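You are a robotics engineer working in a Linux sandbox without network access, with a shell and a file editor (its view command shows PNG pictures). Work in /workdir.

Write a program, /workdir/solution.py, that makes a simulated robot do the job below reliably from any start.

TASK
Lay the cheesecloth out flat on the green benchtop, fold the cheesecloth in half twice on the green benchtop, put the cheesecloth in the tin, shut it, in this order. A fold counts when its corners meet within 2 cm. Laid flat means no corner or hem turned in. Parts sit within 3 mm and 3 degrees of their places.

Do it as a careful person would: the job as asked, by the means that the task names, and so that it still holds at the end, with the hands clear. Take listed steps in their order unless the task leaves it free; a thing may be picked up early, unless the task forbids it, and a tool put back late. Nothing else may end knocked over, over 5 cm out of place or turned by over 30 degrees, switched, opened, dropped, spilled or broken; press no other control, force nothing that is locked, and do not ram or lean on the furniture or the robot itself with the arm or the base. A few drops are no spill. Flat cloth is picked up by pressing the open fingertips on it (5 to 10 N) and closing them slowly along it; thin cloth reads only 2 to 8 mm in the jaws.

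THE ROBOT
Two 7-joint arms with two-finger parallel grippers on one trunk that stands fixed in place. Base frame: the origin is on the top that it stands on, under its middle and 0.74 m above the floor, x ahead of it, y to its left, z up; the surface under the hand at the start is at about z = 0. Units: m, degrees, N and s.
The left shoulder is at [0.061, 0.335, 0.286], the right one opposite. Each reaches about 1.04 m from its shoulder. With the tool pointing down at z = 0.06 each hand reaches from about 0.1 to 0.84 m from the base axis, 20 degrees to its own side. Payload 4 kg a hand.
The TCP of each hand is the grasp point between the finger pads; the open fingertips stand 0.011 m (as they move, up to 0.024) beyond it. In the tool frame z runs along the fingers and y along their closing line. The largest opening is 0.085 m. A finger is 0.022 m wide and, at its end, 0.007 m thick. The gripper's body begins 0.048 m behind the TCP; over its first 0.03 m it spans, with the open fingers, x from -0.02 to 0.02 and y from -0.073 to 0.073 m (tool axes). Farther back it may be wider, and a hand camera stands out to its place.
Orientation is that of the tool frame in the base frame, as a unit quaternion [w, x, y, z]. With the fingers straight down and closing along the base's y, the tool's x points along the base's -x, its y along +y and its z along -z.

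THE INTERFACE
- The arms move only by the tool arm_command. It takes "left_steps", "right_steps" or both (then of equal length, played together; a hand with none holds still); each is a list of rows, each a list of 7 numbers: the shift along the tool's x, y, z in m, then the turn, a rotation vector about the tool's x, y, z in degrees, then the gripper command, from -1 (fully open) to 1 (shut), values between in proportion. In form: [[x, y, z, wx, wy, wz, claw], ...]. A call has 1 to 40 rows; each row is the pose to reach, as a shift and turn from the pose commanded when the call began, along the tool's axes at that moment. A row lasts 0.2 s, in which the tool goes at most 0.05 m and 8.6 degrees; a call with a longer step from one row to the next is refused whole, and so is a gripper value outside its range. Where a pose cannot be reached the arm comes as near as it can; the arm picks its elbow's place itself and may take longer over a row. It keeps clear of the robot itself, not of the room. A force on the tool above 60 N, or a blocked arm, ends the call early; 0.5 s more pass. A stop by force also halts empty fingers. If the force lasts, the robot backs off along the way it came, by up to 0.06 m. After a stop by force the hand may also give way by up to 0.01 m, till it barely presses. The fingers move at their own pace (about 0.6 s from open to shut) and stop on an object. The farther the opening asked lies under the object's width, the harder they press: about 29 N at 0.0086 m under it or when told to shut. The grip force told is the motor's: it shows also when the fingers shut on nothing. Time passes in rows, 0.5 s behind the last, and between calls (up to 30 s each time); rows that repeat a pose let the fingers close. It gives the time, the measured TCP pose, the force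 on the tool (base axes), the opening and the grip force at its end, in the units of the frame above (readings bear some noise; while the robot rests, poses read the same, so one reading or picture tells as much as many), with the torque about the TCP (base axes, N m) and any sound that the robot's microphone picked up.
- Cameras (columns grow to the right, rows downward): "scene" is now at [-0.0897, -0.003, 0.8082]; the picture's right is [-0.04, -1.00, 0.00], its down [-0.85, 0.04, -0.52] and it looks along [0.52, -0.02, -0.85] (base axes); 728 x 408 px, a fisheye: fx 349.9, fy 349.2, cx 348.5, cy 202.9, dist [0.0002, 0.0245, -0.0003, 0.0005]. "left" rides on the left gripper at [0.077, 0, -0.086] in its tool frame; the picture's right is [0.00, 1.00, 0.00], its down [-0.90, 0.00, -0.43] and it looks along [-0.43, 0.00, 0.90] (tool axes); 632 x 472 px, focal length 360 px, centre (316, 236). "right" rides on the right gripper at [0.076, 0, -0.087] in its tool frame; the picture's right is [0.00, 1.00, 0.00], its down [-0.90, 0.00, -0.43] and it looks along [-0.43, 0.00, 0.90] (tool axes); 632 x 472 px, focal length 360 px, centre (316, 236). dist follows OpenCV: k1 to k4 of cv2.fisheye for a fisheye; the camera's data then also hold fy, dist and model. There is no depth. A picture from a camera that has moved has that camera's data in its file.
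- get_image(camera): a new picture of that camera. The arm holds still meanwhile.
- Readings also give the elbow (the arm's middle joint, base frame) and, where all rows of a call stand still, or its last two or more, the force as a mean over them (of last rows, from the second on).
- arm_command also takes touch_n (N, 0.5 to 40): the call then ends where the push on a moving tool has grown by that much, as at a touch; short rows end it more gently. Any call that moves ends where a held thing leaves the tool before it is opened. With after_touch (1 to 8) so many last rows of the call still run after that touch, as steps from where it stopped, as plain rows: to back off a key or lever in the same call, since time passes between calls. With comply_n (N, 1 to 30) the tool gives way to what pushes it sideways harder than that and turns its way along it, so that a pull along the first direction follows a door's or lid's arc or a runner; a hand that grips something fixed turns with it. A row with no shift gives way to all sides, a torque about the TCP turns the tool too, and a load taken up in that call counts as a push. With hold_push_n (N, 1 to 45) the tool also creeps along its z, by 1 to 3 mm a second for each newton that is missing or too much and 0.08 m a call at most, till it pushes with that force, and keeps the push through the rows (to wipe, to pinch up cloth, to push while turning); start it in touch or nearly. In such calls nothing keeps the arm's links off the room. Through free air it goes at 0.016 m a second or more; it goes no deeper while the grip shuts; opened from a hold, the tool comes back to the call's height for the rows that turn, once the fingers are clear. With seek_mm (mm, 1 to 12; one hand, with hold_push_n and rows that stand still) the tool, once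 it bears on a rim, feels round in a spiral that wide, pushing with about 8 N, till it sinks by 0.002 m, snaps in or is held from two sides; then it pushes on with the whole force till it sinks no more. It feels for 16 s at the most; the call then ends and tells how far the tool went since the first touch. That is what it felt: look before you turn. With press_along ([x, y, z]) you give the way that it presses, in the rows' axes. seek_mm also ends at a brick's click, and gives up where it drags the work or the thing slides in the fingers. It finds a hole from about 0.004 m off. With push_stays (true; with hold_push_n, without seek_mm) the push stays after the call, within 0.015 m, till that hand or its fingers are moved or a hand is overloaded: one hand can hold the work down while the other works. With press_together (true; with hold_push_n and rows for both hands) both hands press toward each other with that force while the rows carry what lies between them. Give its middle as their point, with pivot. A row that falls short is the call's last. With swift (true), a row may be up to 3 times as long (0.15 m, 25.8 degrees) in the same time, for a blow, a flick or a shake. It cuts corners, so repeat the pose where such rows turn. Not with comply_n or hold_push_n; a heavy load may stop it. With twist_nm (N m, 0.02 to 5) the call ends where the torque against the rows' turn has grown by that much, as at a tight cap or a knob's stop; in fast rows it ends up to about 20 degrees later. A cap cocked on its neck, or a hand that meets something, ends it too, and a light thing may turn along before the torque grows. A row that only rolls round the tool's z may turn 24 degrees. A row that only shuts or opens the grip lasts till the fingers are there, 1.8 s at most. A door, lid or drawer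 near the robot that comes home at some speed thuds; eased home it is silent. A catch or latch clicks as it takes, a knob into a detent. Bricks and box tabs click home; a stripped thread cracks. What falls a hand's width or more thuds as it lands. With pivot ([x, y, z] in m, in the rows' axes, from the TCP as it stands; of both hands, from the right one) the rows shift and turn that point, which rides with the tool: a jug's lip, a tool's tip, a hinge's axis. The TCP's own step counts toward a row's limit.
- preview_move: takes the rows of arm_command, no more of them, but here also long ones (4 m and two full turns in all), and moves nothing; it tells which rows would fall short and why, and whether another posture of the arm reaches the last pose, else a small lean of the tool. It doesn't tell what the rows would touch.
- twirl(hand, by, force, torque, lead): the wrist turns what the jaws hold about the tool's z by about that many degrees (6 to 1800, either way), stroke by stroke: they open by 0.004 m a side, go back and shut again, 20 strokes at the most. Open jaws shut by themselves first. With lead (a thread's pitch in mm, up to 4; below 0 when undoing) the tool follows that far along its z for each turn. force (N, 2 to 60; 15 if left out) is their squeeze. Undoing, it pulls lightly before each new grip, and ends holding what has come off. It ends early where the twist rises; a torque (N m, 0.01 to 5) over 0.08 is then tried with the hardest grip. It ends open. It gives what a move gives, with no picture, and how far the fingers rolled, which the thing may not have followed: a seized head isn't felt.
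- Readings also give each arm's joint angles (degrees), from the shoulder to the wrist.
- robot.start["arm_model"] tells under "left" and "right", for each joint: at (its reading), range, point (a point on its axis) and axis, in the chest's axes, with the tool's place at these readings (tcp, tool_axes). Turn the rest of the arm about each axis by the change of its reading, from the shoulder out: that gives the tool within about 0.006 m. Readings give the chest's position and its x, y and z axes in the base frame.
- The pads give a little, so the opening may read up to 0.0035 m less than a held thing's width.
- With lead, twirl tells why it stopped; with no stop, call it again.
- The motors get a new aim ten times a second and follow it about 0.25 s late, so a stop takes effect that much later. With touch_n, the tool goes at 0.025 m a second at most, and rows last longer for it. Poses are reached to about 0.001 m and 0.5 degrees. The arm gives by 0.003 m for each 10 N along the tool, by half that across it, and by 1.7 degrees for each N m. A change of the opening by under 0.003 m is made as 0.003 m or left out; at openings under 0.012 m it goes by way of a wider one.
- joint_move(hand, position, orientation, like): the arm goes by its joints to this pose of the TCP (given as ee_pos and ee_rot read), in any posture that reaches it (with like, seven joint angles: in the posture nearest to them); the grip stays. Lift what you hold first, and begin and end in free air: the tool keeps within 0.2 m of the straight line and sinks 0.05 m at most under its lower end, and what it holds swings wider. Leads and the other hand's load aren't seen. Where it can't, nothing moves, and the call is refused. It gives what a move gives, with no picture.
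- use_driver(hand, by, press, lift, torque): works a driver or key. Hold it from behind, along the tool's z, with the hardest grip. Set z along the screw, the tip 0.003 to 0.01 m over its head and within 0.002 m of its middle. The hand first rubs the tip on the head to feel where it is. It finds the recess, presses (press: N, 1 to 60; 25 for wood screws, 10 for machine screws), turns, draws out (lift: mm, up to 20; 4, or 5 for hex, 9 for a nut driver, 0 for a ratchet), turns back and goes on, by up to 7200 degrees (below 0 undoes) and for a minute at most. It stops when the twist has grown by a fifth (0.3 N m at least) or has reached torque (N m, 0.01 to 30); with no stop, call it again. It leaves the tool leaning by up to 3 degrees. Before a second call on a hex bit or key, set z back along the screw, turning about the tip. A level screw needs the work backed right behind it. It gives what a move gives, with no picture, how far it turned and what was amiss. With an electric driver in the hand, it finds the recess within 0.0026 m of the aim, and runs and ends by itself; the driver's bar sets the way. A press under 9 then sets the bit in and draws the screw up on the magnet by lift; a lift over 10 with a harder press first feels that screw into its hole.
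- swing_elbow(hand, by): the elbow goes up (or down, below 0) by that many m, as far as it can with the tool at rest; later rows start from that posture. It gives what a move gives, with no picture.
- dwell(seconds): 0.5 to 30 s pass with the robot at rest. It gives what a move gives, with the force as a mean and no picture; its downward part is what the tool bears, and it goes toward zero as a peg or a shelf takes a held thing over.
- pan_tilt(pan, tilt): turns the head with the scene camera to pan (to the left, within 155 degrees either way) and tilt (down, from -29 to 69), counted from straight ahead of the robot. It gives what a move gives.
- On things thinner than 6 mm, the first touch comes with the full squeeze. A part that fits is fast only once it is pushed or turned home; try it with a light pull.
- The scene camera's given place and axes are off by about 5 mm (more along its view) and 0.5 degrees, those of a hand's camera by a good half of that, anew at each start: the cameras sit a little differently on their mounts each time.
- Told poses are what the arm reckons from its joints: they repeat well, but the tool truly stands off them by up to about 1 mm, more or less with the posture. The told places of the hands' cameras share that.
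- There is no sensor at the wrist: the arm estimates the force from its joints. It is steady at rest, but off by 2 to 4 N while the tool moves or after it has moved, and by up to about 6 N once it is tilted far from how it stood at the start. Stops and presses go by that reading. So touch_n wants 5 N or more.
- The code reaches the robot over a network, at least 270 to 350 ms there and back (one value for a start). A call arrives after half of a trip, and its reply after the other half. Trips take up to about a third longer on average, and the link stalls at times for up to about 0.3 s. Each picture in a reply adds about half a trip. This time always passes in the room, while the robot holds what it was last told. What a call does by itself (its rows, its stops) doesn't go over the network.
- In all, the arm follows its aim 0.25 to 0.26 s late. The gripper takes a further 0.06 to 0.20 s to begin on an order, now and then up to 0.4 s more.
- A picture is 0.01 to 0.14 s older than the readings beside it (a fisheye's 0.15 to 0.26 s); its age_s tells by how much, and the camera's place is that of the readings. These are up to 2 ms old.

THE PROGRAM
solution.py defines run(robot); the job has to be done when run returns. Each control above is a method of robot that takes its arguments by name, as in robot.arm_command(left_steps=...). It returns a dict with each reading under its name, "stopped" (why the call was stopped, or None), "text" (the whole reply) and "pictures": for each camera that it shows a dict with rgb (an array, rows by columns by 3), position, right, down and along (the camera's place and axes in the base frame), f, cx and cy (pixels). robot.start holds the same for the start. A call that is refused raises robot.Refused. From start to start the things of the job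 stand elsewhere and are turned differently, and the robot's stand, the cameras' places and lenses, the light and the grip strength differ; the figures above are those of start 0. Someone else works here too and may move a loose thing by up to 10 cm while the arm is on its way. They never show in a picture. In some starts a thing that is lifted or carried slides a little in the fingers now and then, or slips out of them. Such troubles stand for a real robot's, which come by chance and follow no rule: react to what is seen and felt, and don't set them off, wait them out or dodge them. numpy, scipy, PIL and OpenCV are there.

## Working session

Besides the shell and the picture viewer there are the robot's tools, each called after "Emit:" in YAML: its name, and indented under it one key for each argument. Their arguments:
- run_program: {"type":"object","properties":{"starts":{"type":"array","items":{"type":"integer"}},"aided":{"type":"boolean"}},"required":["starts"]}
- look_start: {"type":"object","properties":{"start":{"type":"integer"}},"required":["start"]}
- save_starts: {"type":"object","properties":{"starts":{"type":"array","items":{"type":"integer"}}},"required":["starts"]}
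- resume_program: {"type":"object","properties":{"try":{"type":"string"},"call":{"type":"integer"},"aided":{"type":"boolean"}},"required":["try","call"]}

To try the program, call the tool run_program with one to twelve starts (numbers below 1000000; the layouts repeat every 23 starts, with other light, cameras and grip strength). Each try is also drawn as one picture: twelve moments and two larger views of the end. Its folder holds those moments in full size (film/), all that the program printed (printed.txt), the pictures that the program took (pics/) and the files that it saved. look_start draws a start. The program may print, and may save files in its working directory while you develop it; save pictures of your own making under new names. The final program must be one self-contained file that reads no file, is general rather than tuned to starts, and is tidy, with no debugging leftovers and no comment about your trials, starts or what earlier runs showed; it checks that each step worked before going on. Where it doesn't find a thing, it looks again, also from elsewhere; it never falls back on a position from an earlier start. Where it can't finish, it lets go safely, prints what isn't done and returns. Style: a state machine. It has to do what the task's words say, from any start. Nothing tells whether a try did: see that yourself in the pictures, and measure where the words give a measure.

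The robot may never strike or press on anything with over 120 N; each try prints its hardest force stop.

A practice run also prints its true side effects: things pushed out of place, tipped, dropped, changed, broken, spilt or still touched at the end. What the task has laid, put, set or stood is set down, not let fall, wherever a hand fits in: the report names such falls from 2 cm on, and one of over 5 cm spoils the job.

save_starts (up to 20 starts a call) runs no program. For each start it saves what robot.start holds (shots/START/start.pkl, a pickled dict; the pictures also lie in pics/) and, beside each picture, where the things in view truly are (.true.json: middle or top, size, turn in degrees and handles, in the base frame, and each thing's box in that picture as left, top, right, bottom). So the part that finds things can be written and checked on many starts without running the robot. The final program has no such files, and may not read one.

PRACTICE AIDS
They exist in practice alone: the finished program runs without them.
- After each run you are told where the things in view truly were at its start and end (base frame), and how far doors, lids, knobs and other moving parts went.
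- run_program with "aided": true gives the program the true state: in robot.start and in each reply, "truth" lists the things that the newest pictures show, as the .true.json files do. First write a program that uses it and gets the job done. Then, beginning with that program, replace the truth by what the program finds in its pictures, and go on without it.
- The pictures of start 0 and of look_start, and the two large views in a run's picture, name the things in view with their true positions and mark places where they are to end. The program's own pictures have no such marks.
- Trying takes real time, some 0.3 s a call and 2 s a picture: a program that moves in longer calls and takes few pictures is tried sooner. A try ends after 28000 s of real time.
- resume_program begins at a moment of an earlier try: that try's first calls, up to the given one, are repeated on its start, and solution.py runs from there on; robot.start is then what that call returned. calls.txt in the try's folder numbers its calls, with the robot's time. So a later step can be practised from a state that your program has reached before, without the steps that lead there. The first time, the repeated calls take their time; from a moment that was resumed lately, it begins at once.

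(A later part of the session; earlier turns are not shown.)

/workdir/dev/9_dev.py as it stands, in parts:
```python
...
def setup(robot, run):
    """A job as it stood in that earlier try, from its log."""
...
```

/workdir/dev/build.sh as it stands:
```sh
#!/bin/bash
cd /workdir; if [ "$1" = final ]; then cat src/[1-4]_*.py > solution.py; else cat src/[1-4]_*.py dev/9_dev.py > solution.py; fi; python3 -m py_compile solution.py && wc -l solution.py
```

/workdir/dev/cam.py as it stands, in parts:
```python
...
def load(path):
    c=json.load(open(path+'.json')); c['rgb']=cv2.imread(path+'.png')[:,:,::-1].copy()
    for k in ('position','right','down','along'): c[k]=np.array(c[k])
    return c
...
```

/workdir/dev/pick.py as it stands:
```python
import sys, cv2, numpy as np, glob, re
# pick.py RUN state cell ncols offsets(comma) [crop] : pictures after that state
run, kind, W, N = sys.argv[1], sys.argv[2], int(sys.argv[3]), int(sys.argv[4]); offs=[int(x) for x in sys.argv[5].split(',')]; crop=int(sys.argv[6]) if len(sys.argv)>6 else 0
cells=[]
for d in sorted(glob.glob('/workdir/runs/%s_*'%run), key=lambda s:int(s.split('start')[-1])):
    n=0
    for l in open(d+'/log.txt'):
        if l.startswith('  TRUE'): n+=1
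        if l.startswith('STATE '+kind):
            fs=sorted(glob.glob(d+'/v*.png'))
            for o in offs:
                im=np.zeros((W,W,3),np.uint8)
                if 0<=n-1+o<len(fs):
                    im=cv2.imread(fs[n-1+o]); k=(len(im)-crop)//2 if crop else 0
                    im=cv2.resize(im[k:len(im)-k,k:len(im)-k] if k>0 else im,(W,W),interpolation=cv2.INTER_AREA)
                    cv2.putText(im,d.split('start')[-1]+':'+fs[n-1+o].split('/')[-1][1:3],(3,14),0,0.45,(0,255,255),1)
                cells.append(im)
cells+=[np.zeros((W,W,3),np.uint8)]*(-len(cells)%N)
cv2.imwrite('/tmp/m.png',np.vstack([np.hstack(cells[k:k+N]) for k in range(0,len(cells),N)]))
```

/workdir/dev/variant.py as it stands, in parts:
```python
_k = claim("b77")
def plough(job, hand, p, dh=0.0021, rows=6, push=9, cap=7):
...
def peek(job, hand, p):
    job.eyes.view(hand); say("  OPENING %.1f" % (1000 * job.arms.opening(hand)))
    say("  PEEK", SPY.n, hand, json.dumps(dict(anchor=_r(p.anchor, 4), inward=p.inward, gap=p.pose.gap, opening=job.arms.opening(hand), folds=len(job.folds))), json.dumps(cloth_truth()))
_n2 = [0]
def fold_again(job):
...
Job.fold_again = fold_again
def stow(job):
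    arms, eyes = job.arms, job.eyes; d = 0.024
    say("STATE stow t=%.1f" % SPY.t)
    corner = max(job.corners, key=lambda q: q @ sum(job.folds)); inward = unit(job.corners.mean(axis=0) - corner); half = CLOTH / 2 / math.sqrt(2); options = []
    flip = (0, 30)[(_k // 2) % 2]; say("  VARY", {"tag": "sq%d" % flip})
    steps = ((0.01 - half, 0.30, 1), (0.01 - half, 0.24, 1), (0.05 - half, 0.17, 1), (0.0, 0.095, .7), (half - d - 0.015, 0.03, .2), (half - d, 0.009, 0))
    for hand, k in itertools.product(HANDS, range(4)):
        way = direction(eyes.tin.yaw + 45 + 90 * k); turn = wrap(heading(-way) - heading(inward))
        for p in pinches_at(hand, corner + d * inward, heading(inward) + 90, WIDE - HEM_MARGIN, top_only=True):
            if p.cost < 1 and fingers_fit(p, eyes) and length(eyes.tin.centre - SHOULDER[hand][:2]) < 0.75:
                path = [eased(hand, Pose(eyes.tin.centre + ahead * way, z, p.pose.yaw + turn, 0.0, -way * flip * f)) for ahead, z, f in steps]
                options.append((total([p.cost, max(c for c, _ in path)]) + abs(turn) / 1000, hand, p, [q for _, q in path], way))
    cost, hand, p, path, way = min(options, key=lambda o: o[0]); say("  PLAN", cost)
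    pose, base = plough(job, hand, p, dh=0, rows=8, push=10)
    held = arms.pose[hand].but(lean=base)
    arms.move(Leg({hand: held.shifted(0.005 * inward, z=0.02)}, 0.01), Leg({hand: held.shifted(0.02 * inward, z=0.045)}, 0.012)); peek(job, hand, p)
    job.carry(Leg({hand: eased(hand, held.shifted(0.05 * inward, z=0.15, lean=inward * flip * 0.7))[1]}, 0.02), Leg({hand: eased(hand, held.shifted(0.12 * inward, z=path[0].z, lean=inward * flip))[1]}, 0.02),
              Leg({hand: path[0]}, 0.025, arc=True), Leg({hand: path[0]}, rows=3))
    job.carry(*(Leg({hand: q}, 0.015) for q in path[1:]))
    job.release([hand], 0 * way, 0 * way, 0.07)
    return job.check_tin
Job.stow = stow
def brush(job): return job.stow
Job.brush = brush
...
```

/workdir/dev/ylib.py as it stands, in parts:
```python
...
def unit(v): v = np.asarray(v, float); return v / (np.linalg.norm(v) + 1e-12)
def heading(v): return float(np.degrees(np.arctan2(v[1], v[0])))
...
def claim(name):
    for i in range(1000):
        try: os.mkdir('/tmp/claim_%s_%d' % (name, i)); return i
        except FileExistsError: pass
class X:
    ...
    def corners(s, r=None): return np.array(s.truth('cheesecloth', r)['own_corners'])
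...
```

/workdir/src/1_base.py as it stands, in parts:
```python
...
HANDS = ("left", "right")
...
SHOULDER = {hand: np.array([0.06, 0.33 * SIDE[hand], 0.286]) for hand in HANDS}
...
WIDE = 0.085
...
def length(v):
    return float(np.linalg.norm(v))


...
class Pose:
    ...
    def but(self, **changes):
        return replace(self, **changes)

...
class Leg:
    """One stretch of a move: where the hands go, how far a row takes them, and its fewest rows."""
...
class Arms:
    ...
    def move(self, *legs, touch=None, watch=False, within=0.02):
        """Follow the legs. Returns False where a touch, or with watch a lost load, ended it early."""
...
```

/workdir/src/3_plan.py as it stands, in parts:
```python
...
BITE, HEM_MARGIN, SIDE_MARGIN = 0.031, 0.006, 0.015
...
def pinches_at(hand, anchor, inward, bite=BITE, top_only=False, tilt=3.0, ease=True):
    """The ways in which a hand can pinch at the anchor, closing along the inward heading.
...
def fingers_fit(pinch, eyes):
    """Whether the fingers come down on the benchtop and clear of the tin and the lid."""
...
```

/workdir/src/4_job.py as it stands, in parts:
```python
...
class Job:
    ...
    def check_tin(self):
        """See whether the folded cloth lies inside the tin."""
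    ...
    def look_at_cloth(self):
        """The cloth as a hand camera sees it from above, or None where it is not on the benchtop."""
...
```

Emit:
run_program:
  starts: [0,1,4,6,7,8,9,10,11,13,14,20]
  aided: true

```text
start 0: the program ran to its end; ended at 566 s after 204 calls; force stops 0; side effects: none; picture: runs/077_start0/film.png
truly, at the start (base frame, m): cheesecloth middle [0.363, -0.005, 0.021], its own corners [[0.33, -0.099, 0.001], [0.294, 0.02, 0.001], [0.263, 0.051, 0.03], [0.48, -0.039, 0.001]], 25% lying open; green benchtop top [0.28, -0.05, 0.0], turned -90.0 degrees; cloth tin top [0.351, 0.32, 0.004], turned 64.0 degrees; tin middle [0.351, 0.32, 0.023], turned 64.0 degrees; blue tin lid middle [0.354, -0.369, 0.022], turned -25.0 degrees
truly, at the end (base frame, m): cheesecloth middle [0.471, -0.015, 0.005], its own corners [[0.251, 0.11, 0.001], [0.572, 0.071, 0.008], [0.608, -0.223, 0.008], [0.599, 0.103, 0.017]], 53% lying open; green benchtop top [0.28, -0.05, 0.0], turned -90.0 degrees; cloth tin top [0.351, 0.32, 0.004], turned 64.0 degrees; tin middle [0.351, 0.32, 0.023], turned 64.0 degrees; blue tin lid middle [0.361, -0.47, 0.022], turned 1.0 degrees

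start 1: the program ran to its end; ended at 577 s after 223 calls; force stops 0; side effects: none; picture: runs/077_start1/film.png
truly, at the start (base frame, m): cheesecloth middle [0.416, -0.023, 0.02], its own corners [[0.339, -0.086, 0.001], [0.355, 0.043, 0.001], [0.379, 0.076, 0.038], [0.511, -0.107, 0.001]], 27% lying open; green benchtop top [0.28, -0.05, 0.0], turned -90.0 degrees; cloth tin top [0.3, 0.342, 0.004], turned -75.0 degrees; tin middle [0.3, 0.342, 0.023], turned -75.0 degrees; blue tin lid middle [0.43, -0.336, 0.022], turned 11.0 degrees
truly, at the end (base frame, m): cheesecloth middle [0.411, -0.065, 0.002], its own corners [[0.581, 0.112, 0.013], [0.581, -0.245, 0.012], [0.241, -0.229, 0.014], [0.248, 0.105, 0.024]], 95% lying open; green benchtop top [0.28, -0.05, 0.0], turned -90.0 degrees; cloth tin top [0.3, 0.342, 0.004], turned -75.0 degrees; tin middle [0.3, 0.342, 0.023], turned -75.0 degrees; blue tin lid middle [0.428, -0.439, 0.022], turned 3.0 degrees

start 4: the program ran to its end; ended at 602 s after 222 calls; force stops 0; side effects: none; picture: runs/077_start4/film.png
truly, at the start (base frame, m): cheesecloth middle [0.474, -0.049, 0.021], its own corners [[0.415, -0.137, 0.001], [0.412, -0.01, 0.001], [0.412, 0.079, 0.007], [0.553, -0.136, 0.002]], 29% lying open; green benchtop top [0.28, -0.05, 0.0], turned -90.0 degrees; cloth tin top [0.433, 0.358, 0.004], turned 179.0 degrees; tin middle [0.433, 0.358, 0.023], turned 179.0 degrees; blue tin lid middle [0.324, -0.34, 0.022], turned 112.0 degrees
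truly, at the end (base frame, m): cheesecloth middle [0.442, -0.018, 0.002], its own corners [[0.565, -0.195, 0.008], [0.271, -0.187, 0.008], [0.27, 0.16, 0.003], [0.586, 0.137, 0.017]], 90% lying open; green benchtop top [0.28, -0.05, 0.0], turned -90.0 degrees; cloth tin top [0.433, 0.358, 0.004], turned 179.0 degrees; tin middle [0.433, 0.358, 0.023], turned 179.0 degrees; blue tin lid middle [0.324, -0.413, 0.022], turned 89.0 degrees

start 6: the program ran to its end; ended at 610 s after 251 calls; force stops 0; side effects: none; picture: runs/077_start6/film.png
truly, at the start (base frame, m): cheesecloth middle [0.412, -0.067, 0.022], its own corners [[0.345, -0.144, 0.001], [0.352, -0.025, 0.001], [0.364, 0.033, 0.038], [0.54, -0.143, 0.002]], 29% lying open; green benchtop top [0.28, -0.05, 0.0], turned -90.0 degrees; cloth tin top [0.417, 0.288, 0.004], turned 81.0 degrees; tin middle [0.417, 0.288, 0.023], turned 81.0 degrees; blue tin lid middle [0.353, -0.403, 0.022], turned -30.0 degrees
truly, at the end (base frame, m): cheesecloth middle [0.553, -0.099, 0.004], its own corners [[0.6, 0.081, 0.008], [0.605, -0.251, 0.035], [0.608, -0.272, 0.018], [0.601, 0.065, 0.037]], 41% lying open; green benchtop top [0.28, -0.05, 0.0], turned -90.0 degrees; cloth tin top [0.417, 0.288, 0.004], turned 81.0 degrees; tin middle [0.417, 0.288, 0.023], turned 81.0 degrees; blue tin lid middle [0.338, -0.488, 0.022], turned 0.0 degrees

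start 7: the program ran to its end; ended at 589 s after 218 calls; force stops 0; side effects: none; picture: runs/077_start7/film.png
truly, at the start (base frame, m): cheesecloth middle [0.356, -0.048, 0.021], its own corners [[0.264, -0.091, 0.001], [0.32, 0.015, 0.002], [0.35, 0.002, 0.007], [0.423, -0.158, 0.003]], 27% lying open; green benchtop top [0.18, -0.05, 0.0], turned -90.0 degrees; cloth tin top [0.307, 0.31, 0.004], turned 176.0 degrees; tin middle [0.307, 0.31, 0.023], turned 176.0 degrees; blue tin lid middle [0.326, -0.388, 0.022], turned -131.0 degrees
truly, at the end (base frame, m): cheesecloth middle [0.241, -0.046, 0.004], its own corners [[0.155, -0.22, 0.001], [0.163, 0.132, 0.001], [0.162, 0.127, 0.017], [0.163, -0.217, 0.01]], 50% lying open; green benchtop top [0.18, -0.05, 0.0], turned -90.0 degrees; cloth tin top [0.307, 0.31, 0.004], turned 176.0 degrees; tin middle [0.307, 0.31, 0.023], turned 176.0 degrees; blue tin lid middle [0.334, -0.434, 0.022], turned -102.0 degrees

start 8: the program ran to its end; ended at 558 s after 213 calls; force stops 0; side effects: none; picture: runs/077_start8/film.png
truly, at the start (base frame, m): cheesecloth middle [0.412, 0.101, 0.019], its own corners [[0.308, 0.094, 0.001], [0.407, 0.176, 0.001], [0.436, 0.22, 0.019], [0.42, -0.017, 0.001]], 28% lying open; green benchtop top [0.304, 0.191, 0.0], turned -135.0 degrees; cloth tin top [0.646, 0.325, 0.004], turned 158.0 degrees; tin middle [0.646, 0.325, 0.023], turned 158.0 degrees; blue tin lid middle [0.222, -0.107, 0.022], turned 41.0 degrees
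truly, at the end (base frame, m): cheesecloth middle [0.301, 0.065, 0.002], its own corners [[0.297, -0.186, 0.004], [0.549, 0.063, 0.001], [0.301, 0.314, 0.003], [0.072, 0.066, 0.001]], 98% lying open; green benchtop top [0.304, 0.191, 0.0], turned -135.0 degrees; cloth tin top [0.646, 0.325, 0.004], turned 158.0 degrees; tin middle [0.646, 0.325, 0.023], turned 158.0 degrees; blue tin lid middle [0.397, 0.548, 0.022], turned 45.0 degrees

start 9: the program ran to its end; ended at 579 s after 222 calls; force stops 0; side effects: none; picture: runs/077_start9/film.png
truly, at the start (base frame, m): cheesecloth middle [0.466, -0.089, 0.02], its own corners [[0.385, -0.145, 0.001], [0.417, -0.026, 0.001], [0.441, 0.015, 0.042], [0.51, -0.183, 0.001]], 24% lying open; green benchtop top [0.28, -0.05, 0.0], turned -90.0 degrees; cloth tin top [0.42, 0.331, 0.004], turned 64.0 degrees; tin middle [0.42, 0.331, 0.023], turned 64.0 degrees; blue tin lid middle [0.35, -0.44, 0.022], turned -51.0 degrees
truly, at the end (base frame, m): cheesecloth middle [0.308, -0.06, 0.004], its own corners [[0.221, -0.227, 0.001], [0.219, -0.221, 0.001], [0.244, 0.123, 0.002], [0.245, 0.122, 0.001]], 48% lying open; green benchtop top [0.28, -0.05, 0.0], turned -90.0 degrees; cloth tin top [0.42, 0.331, 0.004], turned 64.0 degrees; tin middle [0.42, 0.331, 0.023], turned 64.0 degrees; blue tin lid middle [0.337, -0.476, 0.022], turned -90.0 degrees

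start 10: the program ran to its end; ended at 562 s after 213 calls; force stops 0; side effects: none; picture: runs/077_start10/film.png
truly, at the start (base frame, m): cheesecloth middle [0.435, 0.119, 0.02], its own corners [[0.332, 0.121, 0.001], [0.426, 0.202, 0.001], [0.478, 0.223, 0.049], [0.409, 0.016, 0.015]], 26% lying open; green benchtop top [0.304, 0.191, 0.0], turned -135.0 degrees; cloth tin top [0.648, 0.409, 0.004], turned 9.0 degrees; tin middle [0.648, 0.409, 0.023], turned 9.0 degrees; blue tin lid middle [0.201, -0.156, 0.022], turned -42.0 degrees
truly, at the end (base frame, m): cheesecloth middle [0.182, -0.012, 0.013], its own corners [[0.013, 0.143, 0.001], [0.167, 0.011, 0.001], [0.311, -0.177, 0.012], [0.066, -0.041, 0.005]], 42% lying open; green benchtop top [0.304, 0.191, 0.0], turned -135.0 degrees; cloth tin top [0.648, 0.409, 0.004], turned 9.0 degrees; tin middle [0.648, 0.409, 0.023], turned 9.0 degrees; blue tin lid middle [0.537, 0.728, 0.022], turned -50.0 degrees

start 11: the program ran to its end; ended at 519 s after 187 calls; force stops 0; side effects: none; picture: runs/077_start11/film.png
truly, at the start (base frame, m): cheesecloth middle [0.429, 0.009, 0.021], its own corners [[0.347, -0.05, 0.001], [0.359, 0.076, 0.001], [0.39, 0.068, 0.042], [0.477, -0.09, 0.001]], 24% lying open; green benchtop top [0.28, -0.05, 0.0], turned -90.0 degrees; cloth tin top [0.39, 0.426, 0.004], turned 6.0 degrees; tin middle [0.39, 0.426, 0.023], turned 6.0 degrees; blue tin lid middle [0.314, -0.289, 0.022], turned -175.0 degrees
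truly, at the end (base frame, m): cheesecloth middle [0.311, 0.01, 0.004], its own corners [[0.232, 0.189, 0.005], [0.233, 0.184, 0.003], [0.234, -0.165, 0.001], [0.252, -0.151, 0.011]], 49% lying open; green benchtop top [0.28, -0.05, 0.0], turned -90.0 degrees; tin middle [0.39, 0.426, 0.023], turned 6.0 degrees; blue tin lid middle [0.339, -0.354, 0.022], turned 179.0 degrees

start 13: the program ran to its end; ended at 582 s after 220 calls; force stops 0; side effects: none; picture: runs/077_start13/film.png
truly, at the start (base frame, m): cheesecloth middle [0.127, 0.128, 0.019], its own corners [[0.205, 0.163, 0.001], [0.197, 0.058, 0.001], [0.171, 0.055, 0.038], [-0.001, 0.2, 0.001]], 27% lying open; green benchtop top [0.27, 0.1, 0.0], turned 90.0 degrees; cloth tin top [0.346, -0.271, 0.004], turned 81.0 degrees; tin middle [0.346, -0.271, 0.023], turned 81.0 degrees; blue tin lid middle [0.263, 0.35, 0.022], turned -98.0 degrees
truly, at the end (base frame, m): cheesecloth middle [0.283, 0.097, 0.003], its own corners [[0.205, 0.275, 0.001], [0.245, 0.281, 0.001], [0.184, -0.068, 0.002], [0.186, -0.065, 0.013]], 51% lying open; green benchtop top [0.27, 0.1, 0.0], turned 90.0 degrees; cloth tin top [0.346, -0.271, 0.004], turned 81.0 degrees; tin middle [0.346, -0.271, 0.023], turned 81.0 degrees; blue tin lid middle [0.297, 0.496, 0.022], turned -89.0 degrees

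start 14: the program ran to its end; ended at 564 s after 210 calls; force stops 0; side effects: none; picture: runs/077_start14/film.png
truly, at the start (base frame, m): cheesecloth middle [0.439, -0.047, 0.022], its own corners [[0.401, -0.141, 0.001], [0.366, -0.021, 0.001], [0.364, 0.051, 0.039], [0.506, -0.102, 0.002]], 25% lying open; green benchtop top [0.28, -0.05, 0.0], turned -90.0 degrees; cloth tin top [0.33, 0.34, 0.004], turned 163.0 degrees; tin middle [0.33, 0.34, 0.023], turned 163.0 degrees; blue tin lid middle [0.358, -0.46, 0.022], turned -29.0 degrees
truly, at the end (base frame, m): cheesecloth middle [0.402, -0.074, 0.002], its own corners [[0.572, 0.108, 0.001], [0.582, -0.244, 0.004], [0.235, -0.252, 0.001], [0.272, 0.045, 0.001]], 95% lying open; green benchtop top [0.28, -0.05, 0.0], turned -90.0 degrees; cloth tin top [0.33, 0.34, 0.004], turned 163.0 degrees; tin middle [0.33, 0.34, 0.023], turned 163.0 degrees; blue tin lid middle [0.358, -0.46, 0.022], turned -29.0 degrees

start 20: the program ran to its end; ended at 580 s after 218 calls; force stops 0; side effects: none; picture: runs/077_start20/film.png
truly, at the start (base frame, m): cheesecloth middle [0.378, -0.06, 0.019], its own corners [[0.314, -0.133, 0.001], [0.323, -0.014, 0.001], [0.33, -0.003, 0.013], [0.453, -0.162, 0.001]], 26% lying open; green benchtop top [0.28, -0.05, 0.0], turned -90.0 degrees; cloth tin top [0.365, 0.315, 0.004], turned -86.0 degrees; tin middle [0.365, 0.315, 0.023], turned -86.0 degrees; blue tin lid middle [0.378, -0.471, 0.022], turned 28.0 degrees
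truly, at the end (base frame, m): cheesecloth middle [0.457, -0.023, 0.01], its own corners [[0.579, -0.027, 0.002], [0.346, -0.033, 0.01], [0.412, -0.193, 0.001], [0.476, -0.021, 0.003]], 33% lying open; green benchtop top [0.28, -0.05, 0.0], turned -90.0 degrees; cloth tin top [0.365, 0.315, 0.004], turned -86.0 degrees; tin middle [0.365, 0.315, 0.023], turned -86.0 degrees; blue tin lid middle [0.378, -0.471, 0.022], turned 28.0 degrees
```

```bash
cd /workdir; python dev/tr.py 077; python dev/f2.py 077 | grep -v missed; grep -h -A3 "PLAN" runs/077_*/log.txt | grep PLAN | tr '\n' ' ' | cut -c1-1200;  python dev/pick.py 077 fold_again 190 8 1 420
```

```text
0: [25%] s [97%] 
    F1 o1.9,1.9 [p15,17 c75] F2 {lean} o4.3 [K25/23 c421] unfold [28%] s [53%] s [78%] s [97%] 
    F1 o1.7,1.9 [p12,8 c0] F2 {under} o10.8 <missed 0.0> [p12,4 c107] F2 {under} o8.9 [p24,55 c1680] unfold [37%] s [47%] s t=566.1 END 53%
1: [27%] s [85%] s [84%] s [87%] s [28%] s [41%] s <spread: empty> [41%] s [32%] s [45%] s <spread: empty> [44%] s [79%] s [95%] iron t=576.6 END 95%
4: [28%] s [97%] 
    F1 o2.5,1.9 [p28,23 c33] F2 {lean} o4.7 [K51/50 c1556] unfold [28%] s [72%] s [97%] 
    F1 o1.5,1.9 [p16,12 c47] F2 {under} o4.3 [K71/71 c1422] unfold [39%] s [76%] s [96%] 
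    F1 o1.5,2.8 [p8,31 c110] F2 {lean} o4.0 <missed 0.0> [p9,30 c107] s t=602.0 END 90%
6: [28%] s [83%] s [97%] iron [97% c0] iron [98% c0] s [51%] s [81%] s [85%] s [99%] iron [99% c11] 
    F1 o2.0,2.4 [p17,13 c0] F2 {lean} o4.1 <missed 0.0> [p16,20 c3] F2 {lean} o3.7 <missed 0.0> [p17,18 c27] iron [p17,16 c0] F2 {lean} o10.9 <missed 0.0> [p16,7 c111] F2 {lean} o3.7 <missed 0.0> [p16,15 c174] iron [p17,14 c0] s t=609.5 END p33,27
7: [27%] s [44%] s [65%] s [49%] s <spread: empty> [50%] s <spread: slip> [41%] s [42%] s <spread: slip> [p87,83] s [28%] s [48%] s [96%] s [97%] 
    F1 o2.4,2.4 t=589.3 END p12,16
8: [28%] s [87%] s [98%] 
    F1 o2.1,2.1 [p7,5 c243] F2 {under} o3.6 <missed 0.0> [p7,20 c376] s [51%] s [86%] s [87%] s [85%] s [87%] s [85%] s [99%] iron t=558.3 END 98%
9: [24%] s [84%] s <spread: slip> [45%] s [45%] s [95%] 
    F1 o2.6,2.3 [p16,17 c0] F2 {lean} o4.0 <missed 0.0> [p17,20 c111] iron [p17,16 c32] F2 {lean} o6.3 [K22/21 c2010] unfold [42%] s [62%] s [96%] 
    F1 o2.6,2.0 [p6,5 c0] F2 {under} o2.3 <missed 0.0> [p6,5 c66] F2 {under} o3.3 <missed 0.0> [p6,3 c86] F2 {under} o4.0 <missed 0.0> t=578.7 END p6,1
10: [26%] s [86%] s <spread: slip> [34%] s [63%] s [96%] 
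    F1 o2.3,2.7 [p17,16 c12] iron [p16,17 c0] F2 {lean} o3.9 <missed 0.0> [p16,25 c0] F2 {lean} o9.0 <missed 0.0> [p16,23 c0] s [87%] s <spread: slip> [36%] s [56%] s <spread: slip> t=561.5 END 42%
11: [24%] s [82%] s [98%] 
    F1 o1.5,2.0 [p6,3 c173] F2 {under} o4.5 [K71/71 c1886] unfold [p18,21] s [p31,81] s [33%] s [42%] s [95%] 
    F1 o2.5,1.5 [p5,24 c322] F2 {lean} o3.2 <missed 0.0> [p5,25 c558] F2 {lean} o3.2 <missed 0.0> t=518.5 END p5,24
13: [27%] s [46%] s [51%] s [73%] s [98%] 
    F1 o1.5,1.5 [p1,2 c0] F2 {under} o4.4 [K86/86 c1096] unfold [55%] s [98%] 
    F1 o2.4,2.4 [p24,22 c0] F2 {lean} o3.6 <missed 0.0> [p24,17 c95] iron [p23,17 c0] F2 {lean} o2.7 <missed 0.0> [p24,18 c0] iron [p29,10 c0] F2 {lean} o4.1 <missed 0.0> [p37,11 c88] iron t=582.1 END p40,11
14: [25%] s [76%] s [97%] 
    F1 o1.9,1.6 [p7,2 c0] F2 {under} o3.2 <missed 0.0> [p10,2 c0] iron [p13,2 c7] F2 {under} o4.0 <missed 0.0> [p13,2 c15] F2 {under} o4.5 [K26/25 c305] unfold <unfold: empty> [K23/23] s <spread: empty> [K24/24] s [K84/84] s [33%] s [61%] s t=563.8 END 95%
20: [26%] s [77%] s [98%] 
    F1 o2.1,2.1 [p4,2 c33] F2 {under} o4.4 [K30/30 c587] unfold [42%] s [78%] s [96%] 
    F1 o1.6,1.6 [p12,6 c51] F2 {lean} o3.9 <missed 0.0> [p12,9 c26] iron [p12,9 c72] F2 {lean} o4.4 [K22/20 c2266] unfold [39%] s [37%] s t=580.0 END 33%
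lean 077_0 l o4.3 slid -2/-1/-1 held -27,-13,z25 -26,-2,z33 -> -7,-13,z10 6,0,z3 K25/23 c421
lean 077_4 r o4.7 slid -1/0/0 held -75,29,z29 -32,37,z4 -> -6,3,z13 -29,34,z4 K51/50 c1556
lean 077_9 r o6.3 slid 0/1/2 held -45,24,z40 -26,1,z37 -> -11,16,z14 -10,-3,z14 K22/21 c2010
lean 077_20 l o4.4 slid -4/-4/-4 held -19,6,z35 -14,1,z29 -> 12,6,z11 -5,-3,z3 K22/20 c2266
under 077_0 r o8.9 slid -3/-312/-312 held 88,21,z12 79,75,z3 -> 97,18,z10 84,72,z3 K115/113 c1680
under 077_4 l o4.3 slid -1/-297/-329 held 48,28,z3 27,35,z7 -> 51,29,z4 28,30,z7 K71/71 c1422
under 077_11 l o4.5 slid -8/-308/-309 held 31,55,z11 20,47,z6 -> 31,56,z8 19,38,z5 K71/71 c1886
under 077_13 l o4.4 slid -9/-309/-309 held 56,62,z3 24,41,z3 -> 56,62,z3 21,39,z4 K86/86 c1096
under 077_14 l o4.5 slid -3/-262/-263 held 15,28,z4 13,22,z4 -> 11,17,z4 12,15,z4 K26/25 c305
under 077_20 r o4.4 slid -6/-300/-301 held 21,5,z3 23,12,z7 -> 22,2,z3 24,4,z6 K30/30 c587
  PLAN 0.001431062375774636 40   PLAN 0.0 0   PLAN 0.0 0   PLAN 0.0 40   PLAN 0.014422746989675068 40   PLAN 0.0 0   PLAN 0.005625 40   PLAN 0.005625 40   PLAN 0.0 0   PLAN 0.0225 40   PLAN 0.0225 40   PLAN 0.005625 40   PLAN 0.0 0   PLAN 0.0 0   PLAN 0.0 0   PLAN 0.0 0   PLAN 0.0 40   PLAN 0.0 40   PLAN 0.005625 40   PLAN 0.0 0   PLAN 0.0 40   PLAN 0.005625 40   PLAN 0.005625 40   PLAN 0.005625 40   PLAN 0.005625 40   PLAN 0.0 0   PLAN 0.0 40   PLAN 0.0 40   PLAN 0.0 0   PLAN 0.0 0   PLAN 0.0 0 
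```

View /tmp/m.png

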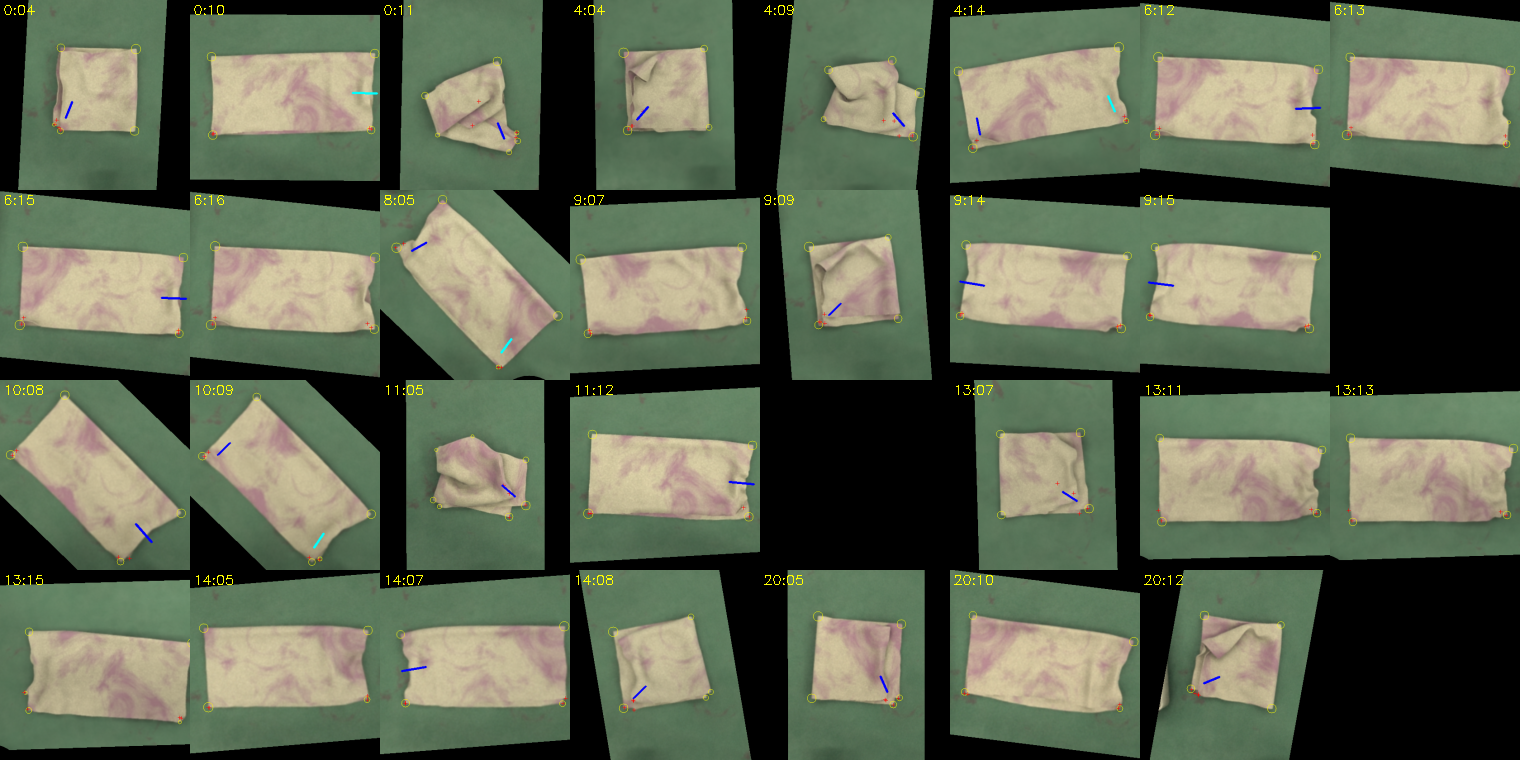

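```bash
cd /workdir; cp dev/variant.py /tmp/variant77.py; for s in 1 9; do grep -n -B4 "STATE stow" runs/075_start$s/log.txt | cut -c1-200 | head -8; done; sed -n 1,3p runs/075_start1/calls.txt | cut -c1-200; grep -n "^ *8[89]\b\|^ *9[0-3]\b" runs/075_start1/calls.txt | cut -c1-160
```

```text
130-    #90 get_image {'camera': 'left'}
131-  SHAPE area 0.0325 whole True sides [0.1804, 0.1796, 0.1796, 0.182] blunt [0.003, 0.003, 0.002, 0.004] wavy 0.0023 creases 116 corners [[0.229, -0.062], [0.229, -0.243], [0.409, -0.24], [0.411, -
132-  TRUE {"own_corners": [[0.234, -0.235, 0.006], [0.246, -0.225, 0.022], [0.235, -0.241, 0.013], [0.234, -0.24, 0.009]], "lies_open": 0.26, "top_z": 0.033}
133-  VARY stow {'tag': 'K50', 'shares': (0,), 'bite': 0.05, 'tilt': 3, 'push': 14, 'sweep': 0.02}
134:STATE stow t=233.0 real=638
126-    #86 get_image {'camera': 'left'}
127-  SHAPE area 0.0326 whole True sides [0.1804, 0.1823, 0.1805, 0.1809] blunt [0.001, 0.002, 0.004, 0.003] wavy 0.0050 creases 135 corners [[0.215, -0.085], [0.395, -0.1], [0.408, 0.082], [0.228, 0.
128-  TRUE {"own_corners": [[0.245, 0.083, 0.022], [0.235, 0.086, 0.001], [0.232, 0.091, 0.003], [0.238, 0.092, 0.017]], "lies_open": 0.25, "top_z": 0.022}
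129-  VARY stow {'tag': 'K78', 'shares': (0,), 'bite': 0.078, 'tilt': 2.5, 'push': 12, 'sweep': 0.045}
130:STATE stow t=226.4 real=635
1 6.2 s arm_command
2 16.4 s joint_move
3 20.2 s joint_move
88:88 228.9 s arm_command
89:89 233.0 s arm_command
90:90 233.3 s get_image
91:91 236.5 s arm_command
92:92 237.8 s arm_command
93:93 241.0 s arm_command
```

```bash
cd /workdir; python - <<'EOF'
s=open('/tmp/variant77.py').read()
head=s[:s.index('_n2 = [0]')].replace('_k = claim("b77")','_k = 2')
stow=s[s.index('def stow(job):'):s.index('def brush(job)')]
exp='''
def tidy(job):
    arms, eyes = job.arms, job.eyes; d = 0.024
    corner = max(job.corners, key=lambda q: q @ sum(job.folds)); inward = unit(job.corners.mean(axis=0) - corner)
    _, hand, p = min(((p.cost + length(corner - SHOULDER[h][:2]), h, p) for h in HANDS for p in pinches_at(h, corner + d * inward, heading(inward) + 90, WIDE - HEM_MARGIN, top_only=True) if fingers_fit(p, eyes)), key=lambda o: o[0])
    pose, base = plough(job, hand, p, dh=0, rows=8, push=10); peek(job, hand, p)
    low = arms.pose[hand]
    arms.move(Leg({hand: low.but(gap=0.07, z=0.002)}, rows=4), {hand: low.but(gap=0.07, z=0.05)})
def experiment(robot):
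    run = {0: "075_start9", 1: "075_start1"}[claim("r78") % 2]
    job = setup(robot, run)
    job.folds = [pickle.load(open(f, "rb"))["folds"] for f in sorted(__import__("glob").glob("/workdir/runs/%s/c*.pkl" % run)) if len(pickle.load(open(f, "rb"))["folds"]) == 2][0]
    job.expected = job.arms.pose["left"].xy, 0.0
    job.eyes.boxes_moved = lambda v: False
    def look():
        job.cloth = job.look_at_cloth(); job.corners = job.cloth.corners(); job.expected = job.cloth.centre, 0.0
    look(); tidy(job); look(); job.stow(); job.check_tin()
'''
open('dev/variant.py','w').write(head+stow+exp)
EOF
dev/build.sh
```

```text
1894 solution.py
```

Emit:
resume_program:
  try: "075_start9"
  call: 86
  aided: true

```text
start 9: the program ran to its end; ended at 293 s after 24 calls; force stops 0; side effects: none; picture: runs/078_start9/film.png
truly, at the start (base frame, m): cheesecloth middle [0.466, -0.089, 0.02], its own corners [[0.385, -0.145, 0.001], [0.417, -0.026, 0.001], [0.441, 0.015, 0.042], [0.51, -0.183, 0.001]], 24% lying open; green benchtop top [0.28, -0.05, 0.0], turned -90.0 degrees; cloth tin top [0.42, 0.331, 0.004], turned 64.0 degrees; tin middle [0.42, 0.331, 0.023], turned 64.0 degrees; blue tin lid middle [0.35, -0.44, 0.022], turned -51.0 degrees
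truly, at the end (base frame, m): cheesecloth middle [0.424, 0.34, 0.01], its own corners [[0.369, 0.442, 0.024], [0.373, 0.436, 0.005], [0.375, 0.444, 0.009], [0.37, 0.446, 0.012]], 25% lying open; green benchtop top [0.28, -0.05, 0.0], turned -90.0 degrees; cloth tin top [0.42, 0.331, 0.004], turned 64.0 degrees; tin middle [0.42, 0.331, 0.023], turned 64.0 degrees; blue tin lid middle [0.338, -0.476, 0.022], turned -90.0 degrees
```

```bash
cd /workdir; d=$(ls -d runs/* | tail -1); echo $d; grep -v "^    #" $d/log.txt | cut -c1-330; grep hold_push $d/log.txt | cut -c1-200; ls $d $d/pics; python - <<EOF
import cv2,glob,numpy as np
fs=sorted(glob.glob('$d/pics/*left.png')+glob.glob('$d/pics/*right.png'))
fs=[f for f in fs if '/000' not in f][:6]
c=[cv2.resize(cv2.imread(f),(506,378)) for f in fs]; c+=[np.zeros_like(c[0])]*(-len(c)%3)
cv2.imwrite('/tmp/p.png',np.vstack([np.hstack(c[k:k+3]) for k in range(0,len(c),3)]))
EOF
```

```text
runs/078_start9
  SHAPE area 0.0326 whole True sides [0.1805, 0.183, 0.1801, 0.1803] blunt [0.002, 0.002, 0.005, 0.002] wavy 0.0060 creases 120 corners [[0.214, -0.087], [0.394, -0.101], [0.408, 0.082], [0.228, 0.093]]
  TRUE {"own_corners": [[0.245, 0.083, 0.022], [0.235, 0.086, 0.001], [0.232, 0.091, 0.003], [0.238, 0.092, 0.017]], "lies_open": 0.25, "top_z": 0.022}
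  PINCH [('left', [0.244, 0.075], 41, -229, [0.0, 0.0], 0.0, False)]
  OPENING 5.9
  PEEK 8 left {"anchor": [0.2435, 0.0748], "inward": 40.81477785853184, "gap": 0.085, "opening": 0.0059, "folds": 2} {"own_corners": [[0.242, 0.083, 0.031], [0.244, 0.078, 0.001], [0.239, 0.082, 0.003], [0.235, 0.085, 0.01]], "lies_open": 0.23, "top_z": 0.035}
  SHAPE area 0.0318 whole True sides [0.1746, 0.185, 0.1833, 0.1665] blunt [0.005, 0.003, 0.003, 0.004] wavy 0.0064 creases 0 corners [[0.225, 0.085], [0.214, -0.089], [0.399, -0.09], [0.392, 0.093]]
  TRUE {"own_corners": [[0.227, 0.083, 0.021], [0.247, 0.081, 0.001], [0.23, 0.084, 0.003], [0.224, 0.086, 0.009]], "lies_open": 0.24, "top_z": 0.023}
STATE stow t=250.9
  VARY {'tag': 'sq30'}
  PLAN 0.024996739206526484
  PINCH [('left', [0.242, 0.068], 44, -226, [0.0, 0.0], 0.0, False)]
  OPENING 6.9
  PEEK 18 left {"anchor": [0.2421, 0.0676], "inward": 43.996739206526485, "gap": 0.085, "opening": 0.0069, "folds": 2} {"own_corners": [[0.245, 0.062, 0.068], [0.253, 0.058, 0.042], [0.246, 0.061, 0.045], [0.243, 0.064, 0.052]], "lies_open": 0.21, "top_z": 0.071}
  HELD {"own_corners": [[0.38, 0.44, 0.034], [0.385, 0.432, 0.008], [0.381, 0.439, 0.012], [0.38, 0.442, 0.019]], "lies_open": 0.22, "top_z": 0.044}
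  RELEASED {"own_corners": [[0.369, 0.442, 0.024], [0.373, 0.436, 0.005], [0.375, 0.444, 0.009], [0.37, 0.446, 0.012]], "lies_open": 0.25, "top_z": 0.029}
STATE check_tin t=286.2 real=108
  BOX tin left [0.4172, 0.3279] z 0.0494 tilt 0.00 ('err', [-2.8, -3.1], -0.76, 'true', [0.42, 0.331, 0.023], 0)
  SHAPE area 0.0317 whole True sides [0.185, 0.1827, 0.169, 0.1734] blunt [0.004, 0.004, 0.006, 0.003] wavy 0.0081 creases 166 corners [[0.311, 0.277], [0.488, 0.223], [0.532, 0.4], [0.368, 0.441]]
  TRUE {"own_corners": [[0.369, 0.442, 0.024], [0.373, 0.436, 0.005], [0.375, 0.444, 0.009], [0.37, 0.446, 0.012]], "lies_open": 0.25, "top_z": 0.029}
END t=292.6 real=115 {"own_corners": [[0.369, 0.442, 0.024], [0.373, 0.436, 0.005], [0.375, 0.444, 0.009], [0.37, 0.446, 0.012]], "lies_open": 0.25, "top_z": 0.029} {'name': 'blue tin lid', 'centre': [0.338, -0.476, 0.022], 'size': [0.248, 0.248, 0.043], 'yaw': -90.0, 'tilt': 0, 'foot_top_z': [0.0, 0.043]} {'name': 'tin', 'centr
    #6 t=239.5 rows=4 {'hold_push_n': 10}  ('l', [0.244, 0.075, 0.01], [-1.0, 0.0, 12.0], 0.0855, [46, 37, -11])
    #7 t=243.9 rows=9 {'hold_push_n': 10}  ('l', [0.245, 0.075, 0.023], [1.0, 0.0, 11.0], 0.0059, [44, 35, -13])
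    #15 t=259.2 rows=4 {'hold_push_n': 10}  ('l', [0.242, 0.068, 0.01], [-1.0, 1.0, 12.0], 0.0855, [47, 37, -11])
    #16 t=268.0 rows=9 {'hold_push_n': 10}  ('l', [0.243, 0.067, 0.024], [-0.0, 0.0, 10.0], 0.0069, [45, 35, -13])
runs/078_start9:
c01.pkl
c02.pkl
calls.txt
film
film.png
log.txt
pics
printed.txt
solution.py
v01_cloth.png
v02_cloth.png
v03_tin.png

runs/078_start9/pics:
114_left.json
114_left.png
116_left.json
116_left.png
123_left.json
123_left.png
126_left.json
126_left.png
135_left.json
135_left.png
142_left.json
142_left.png
```

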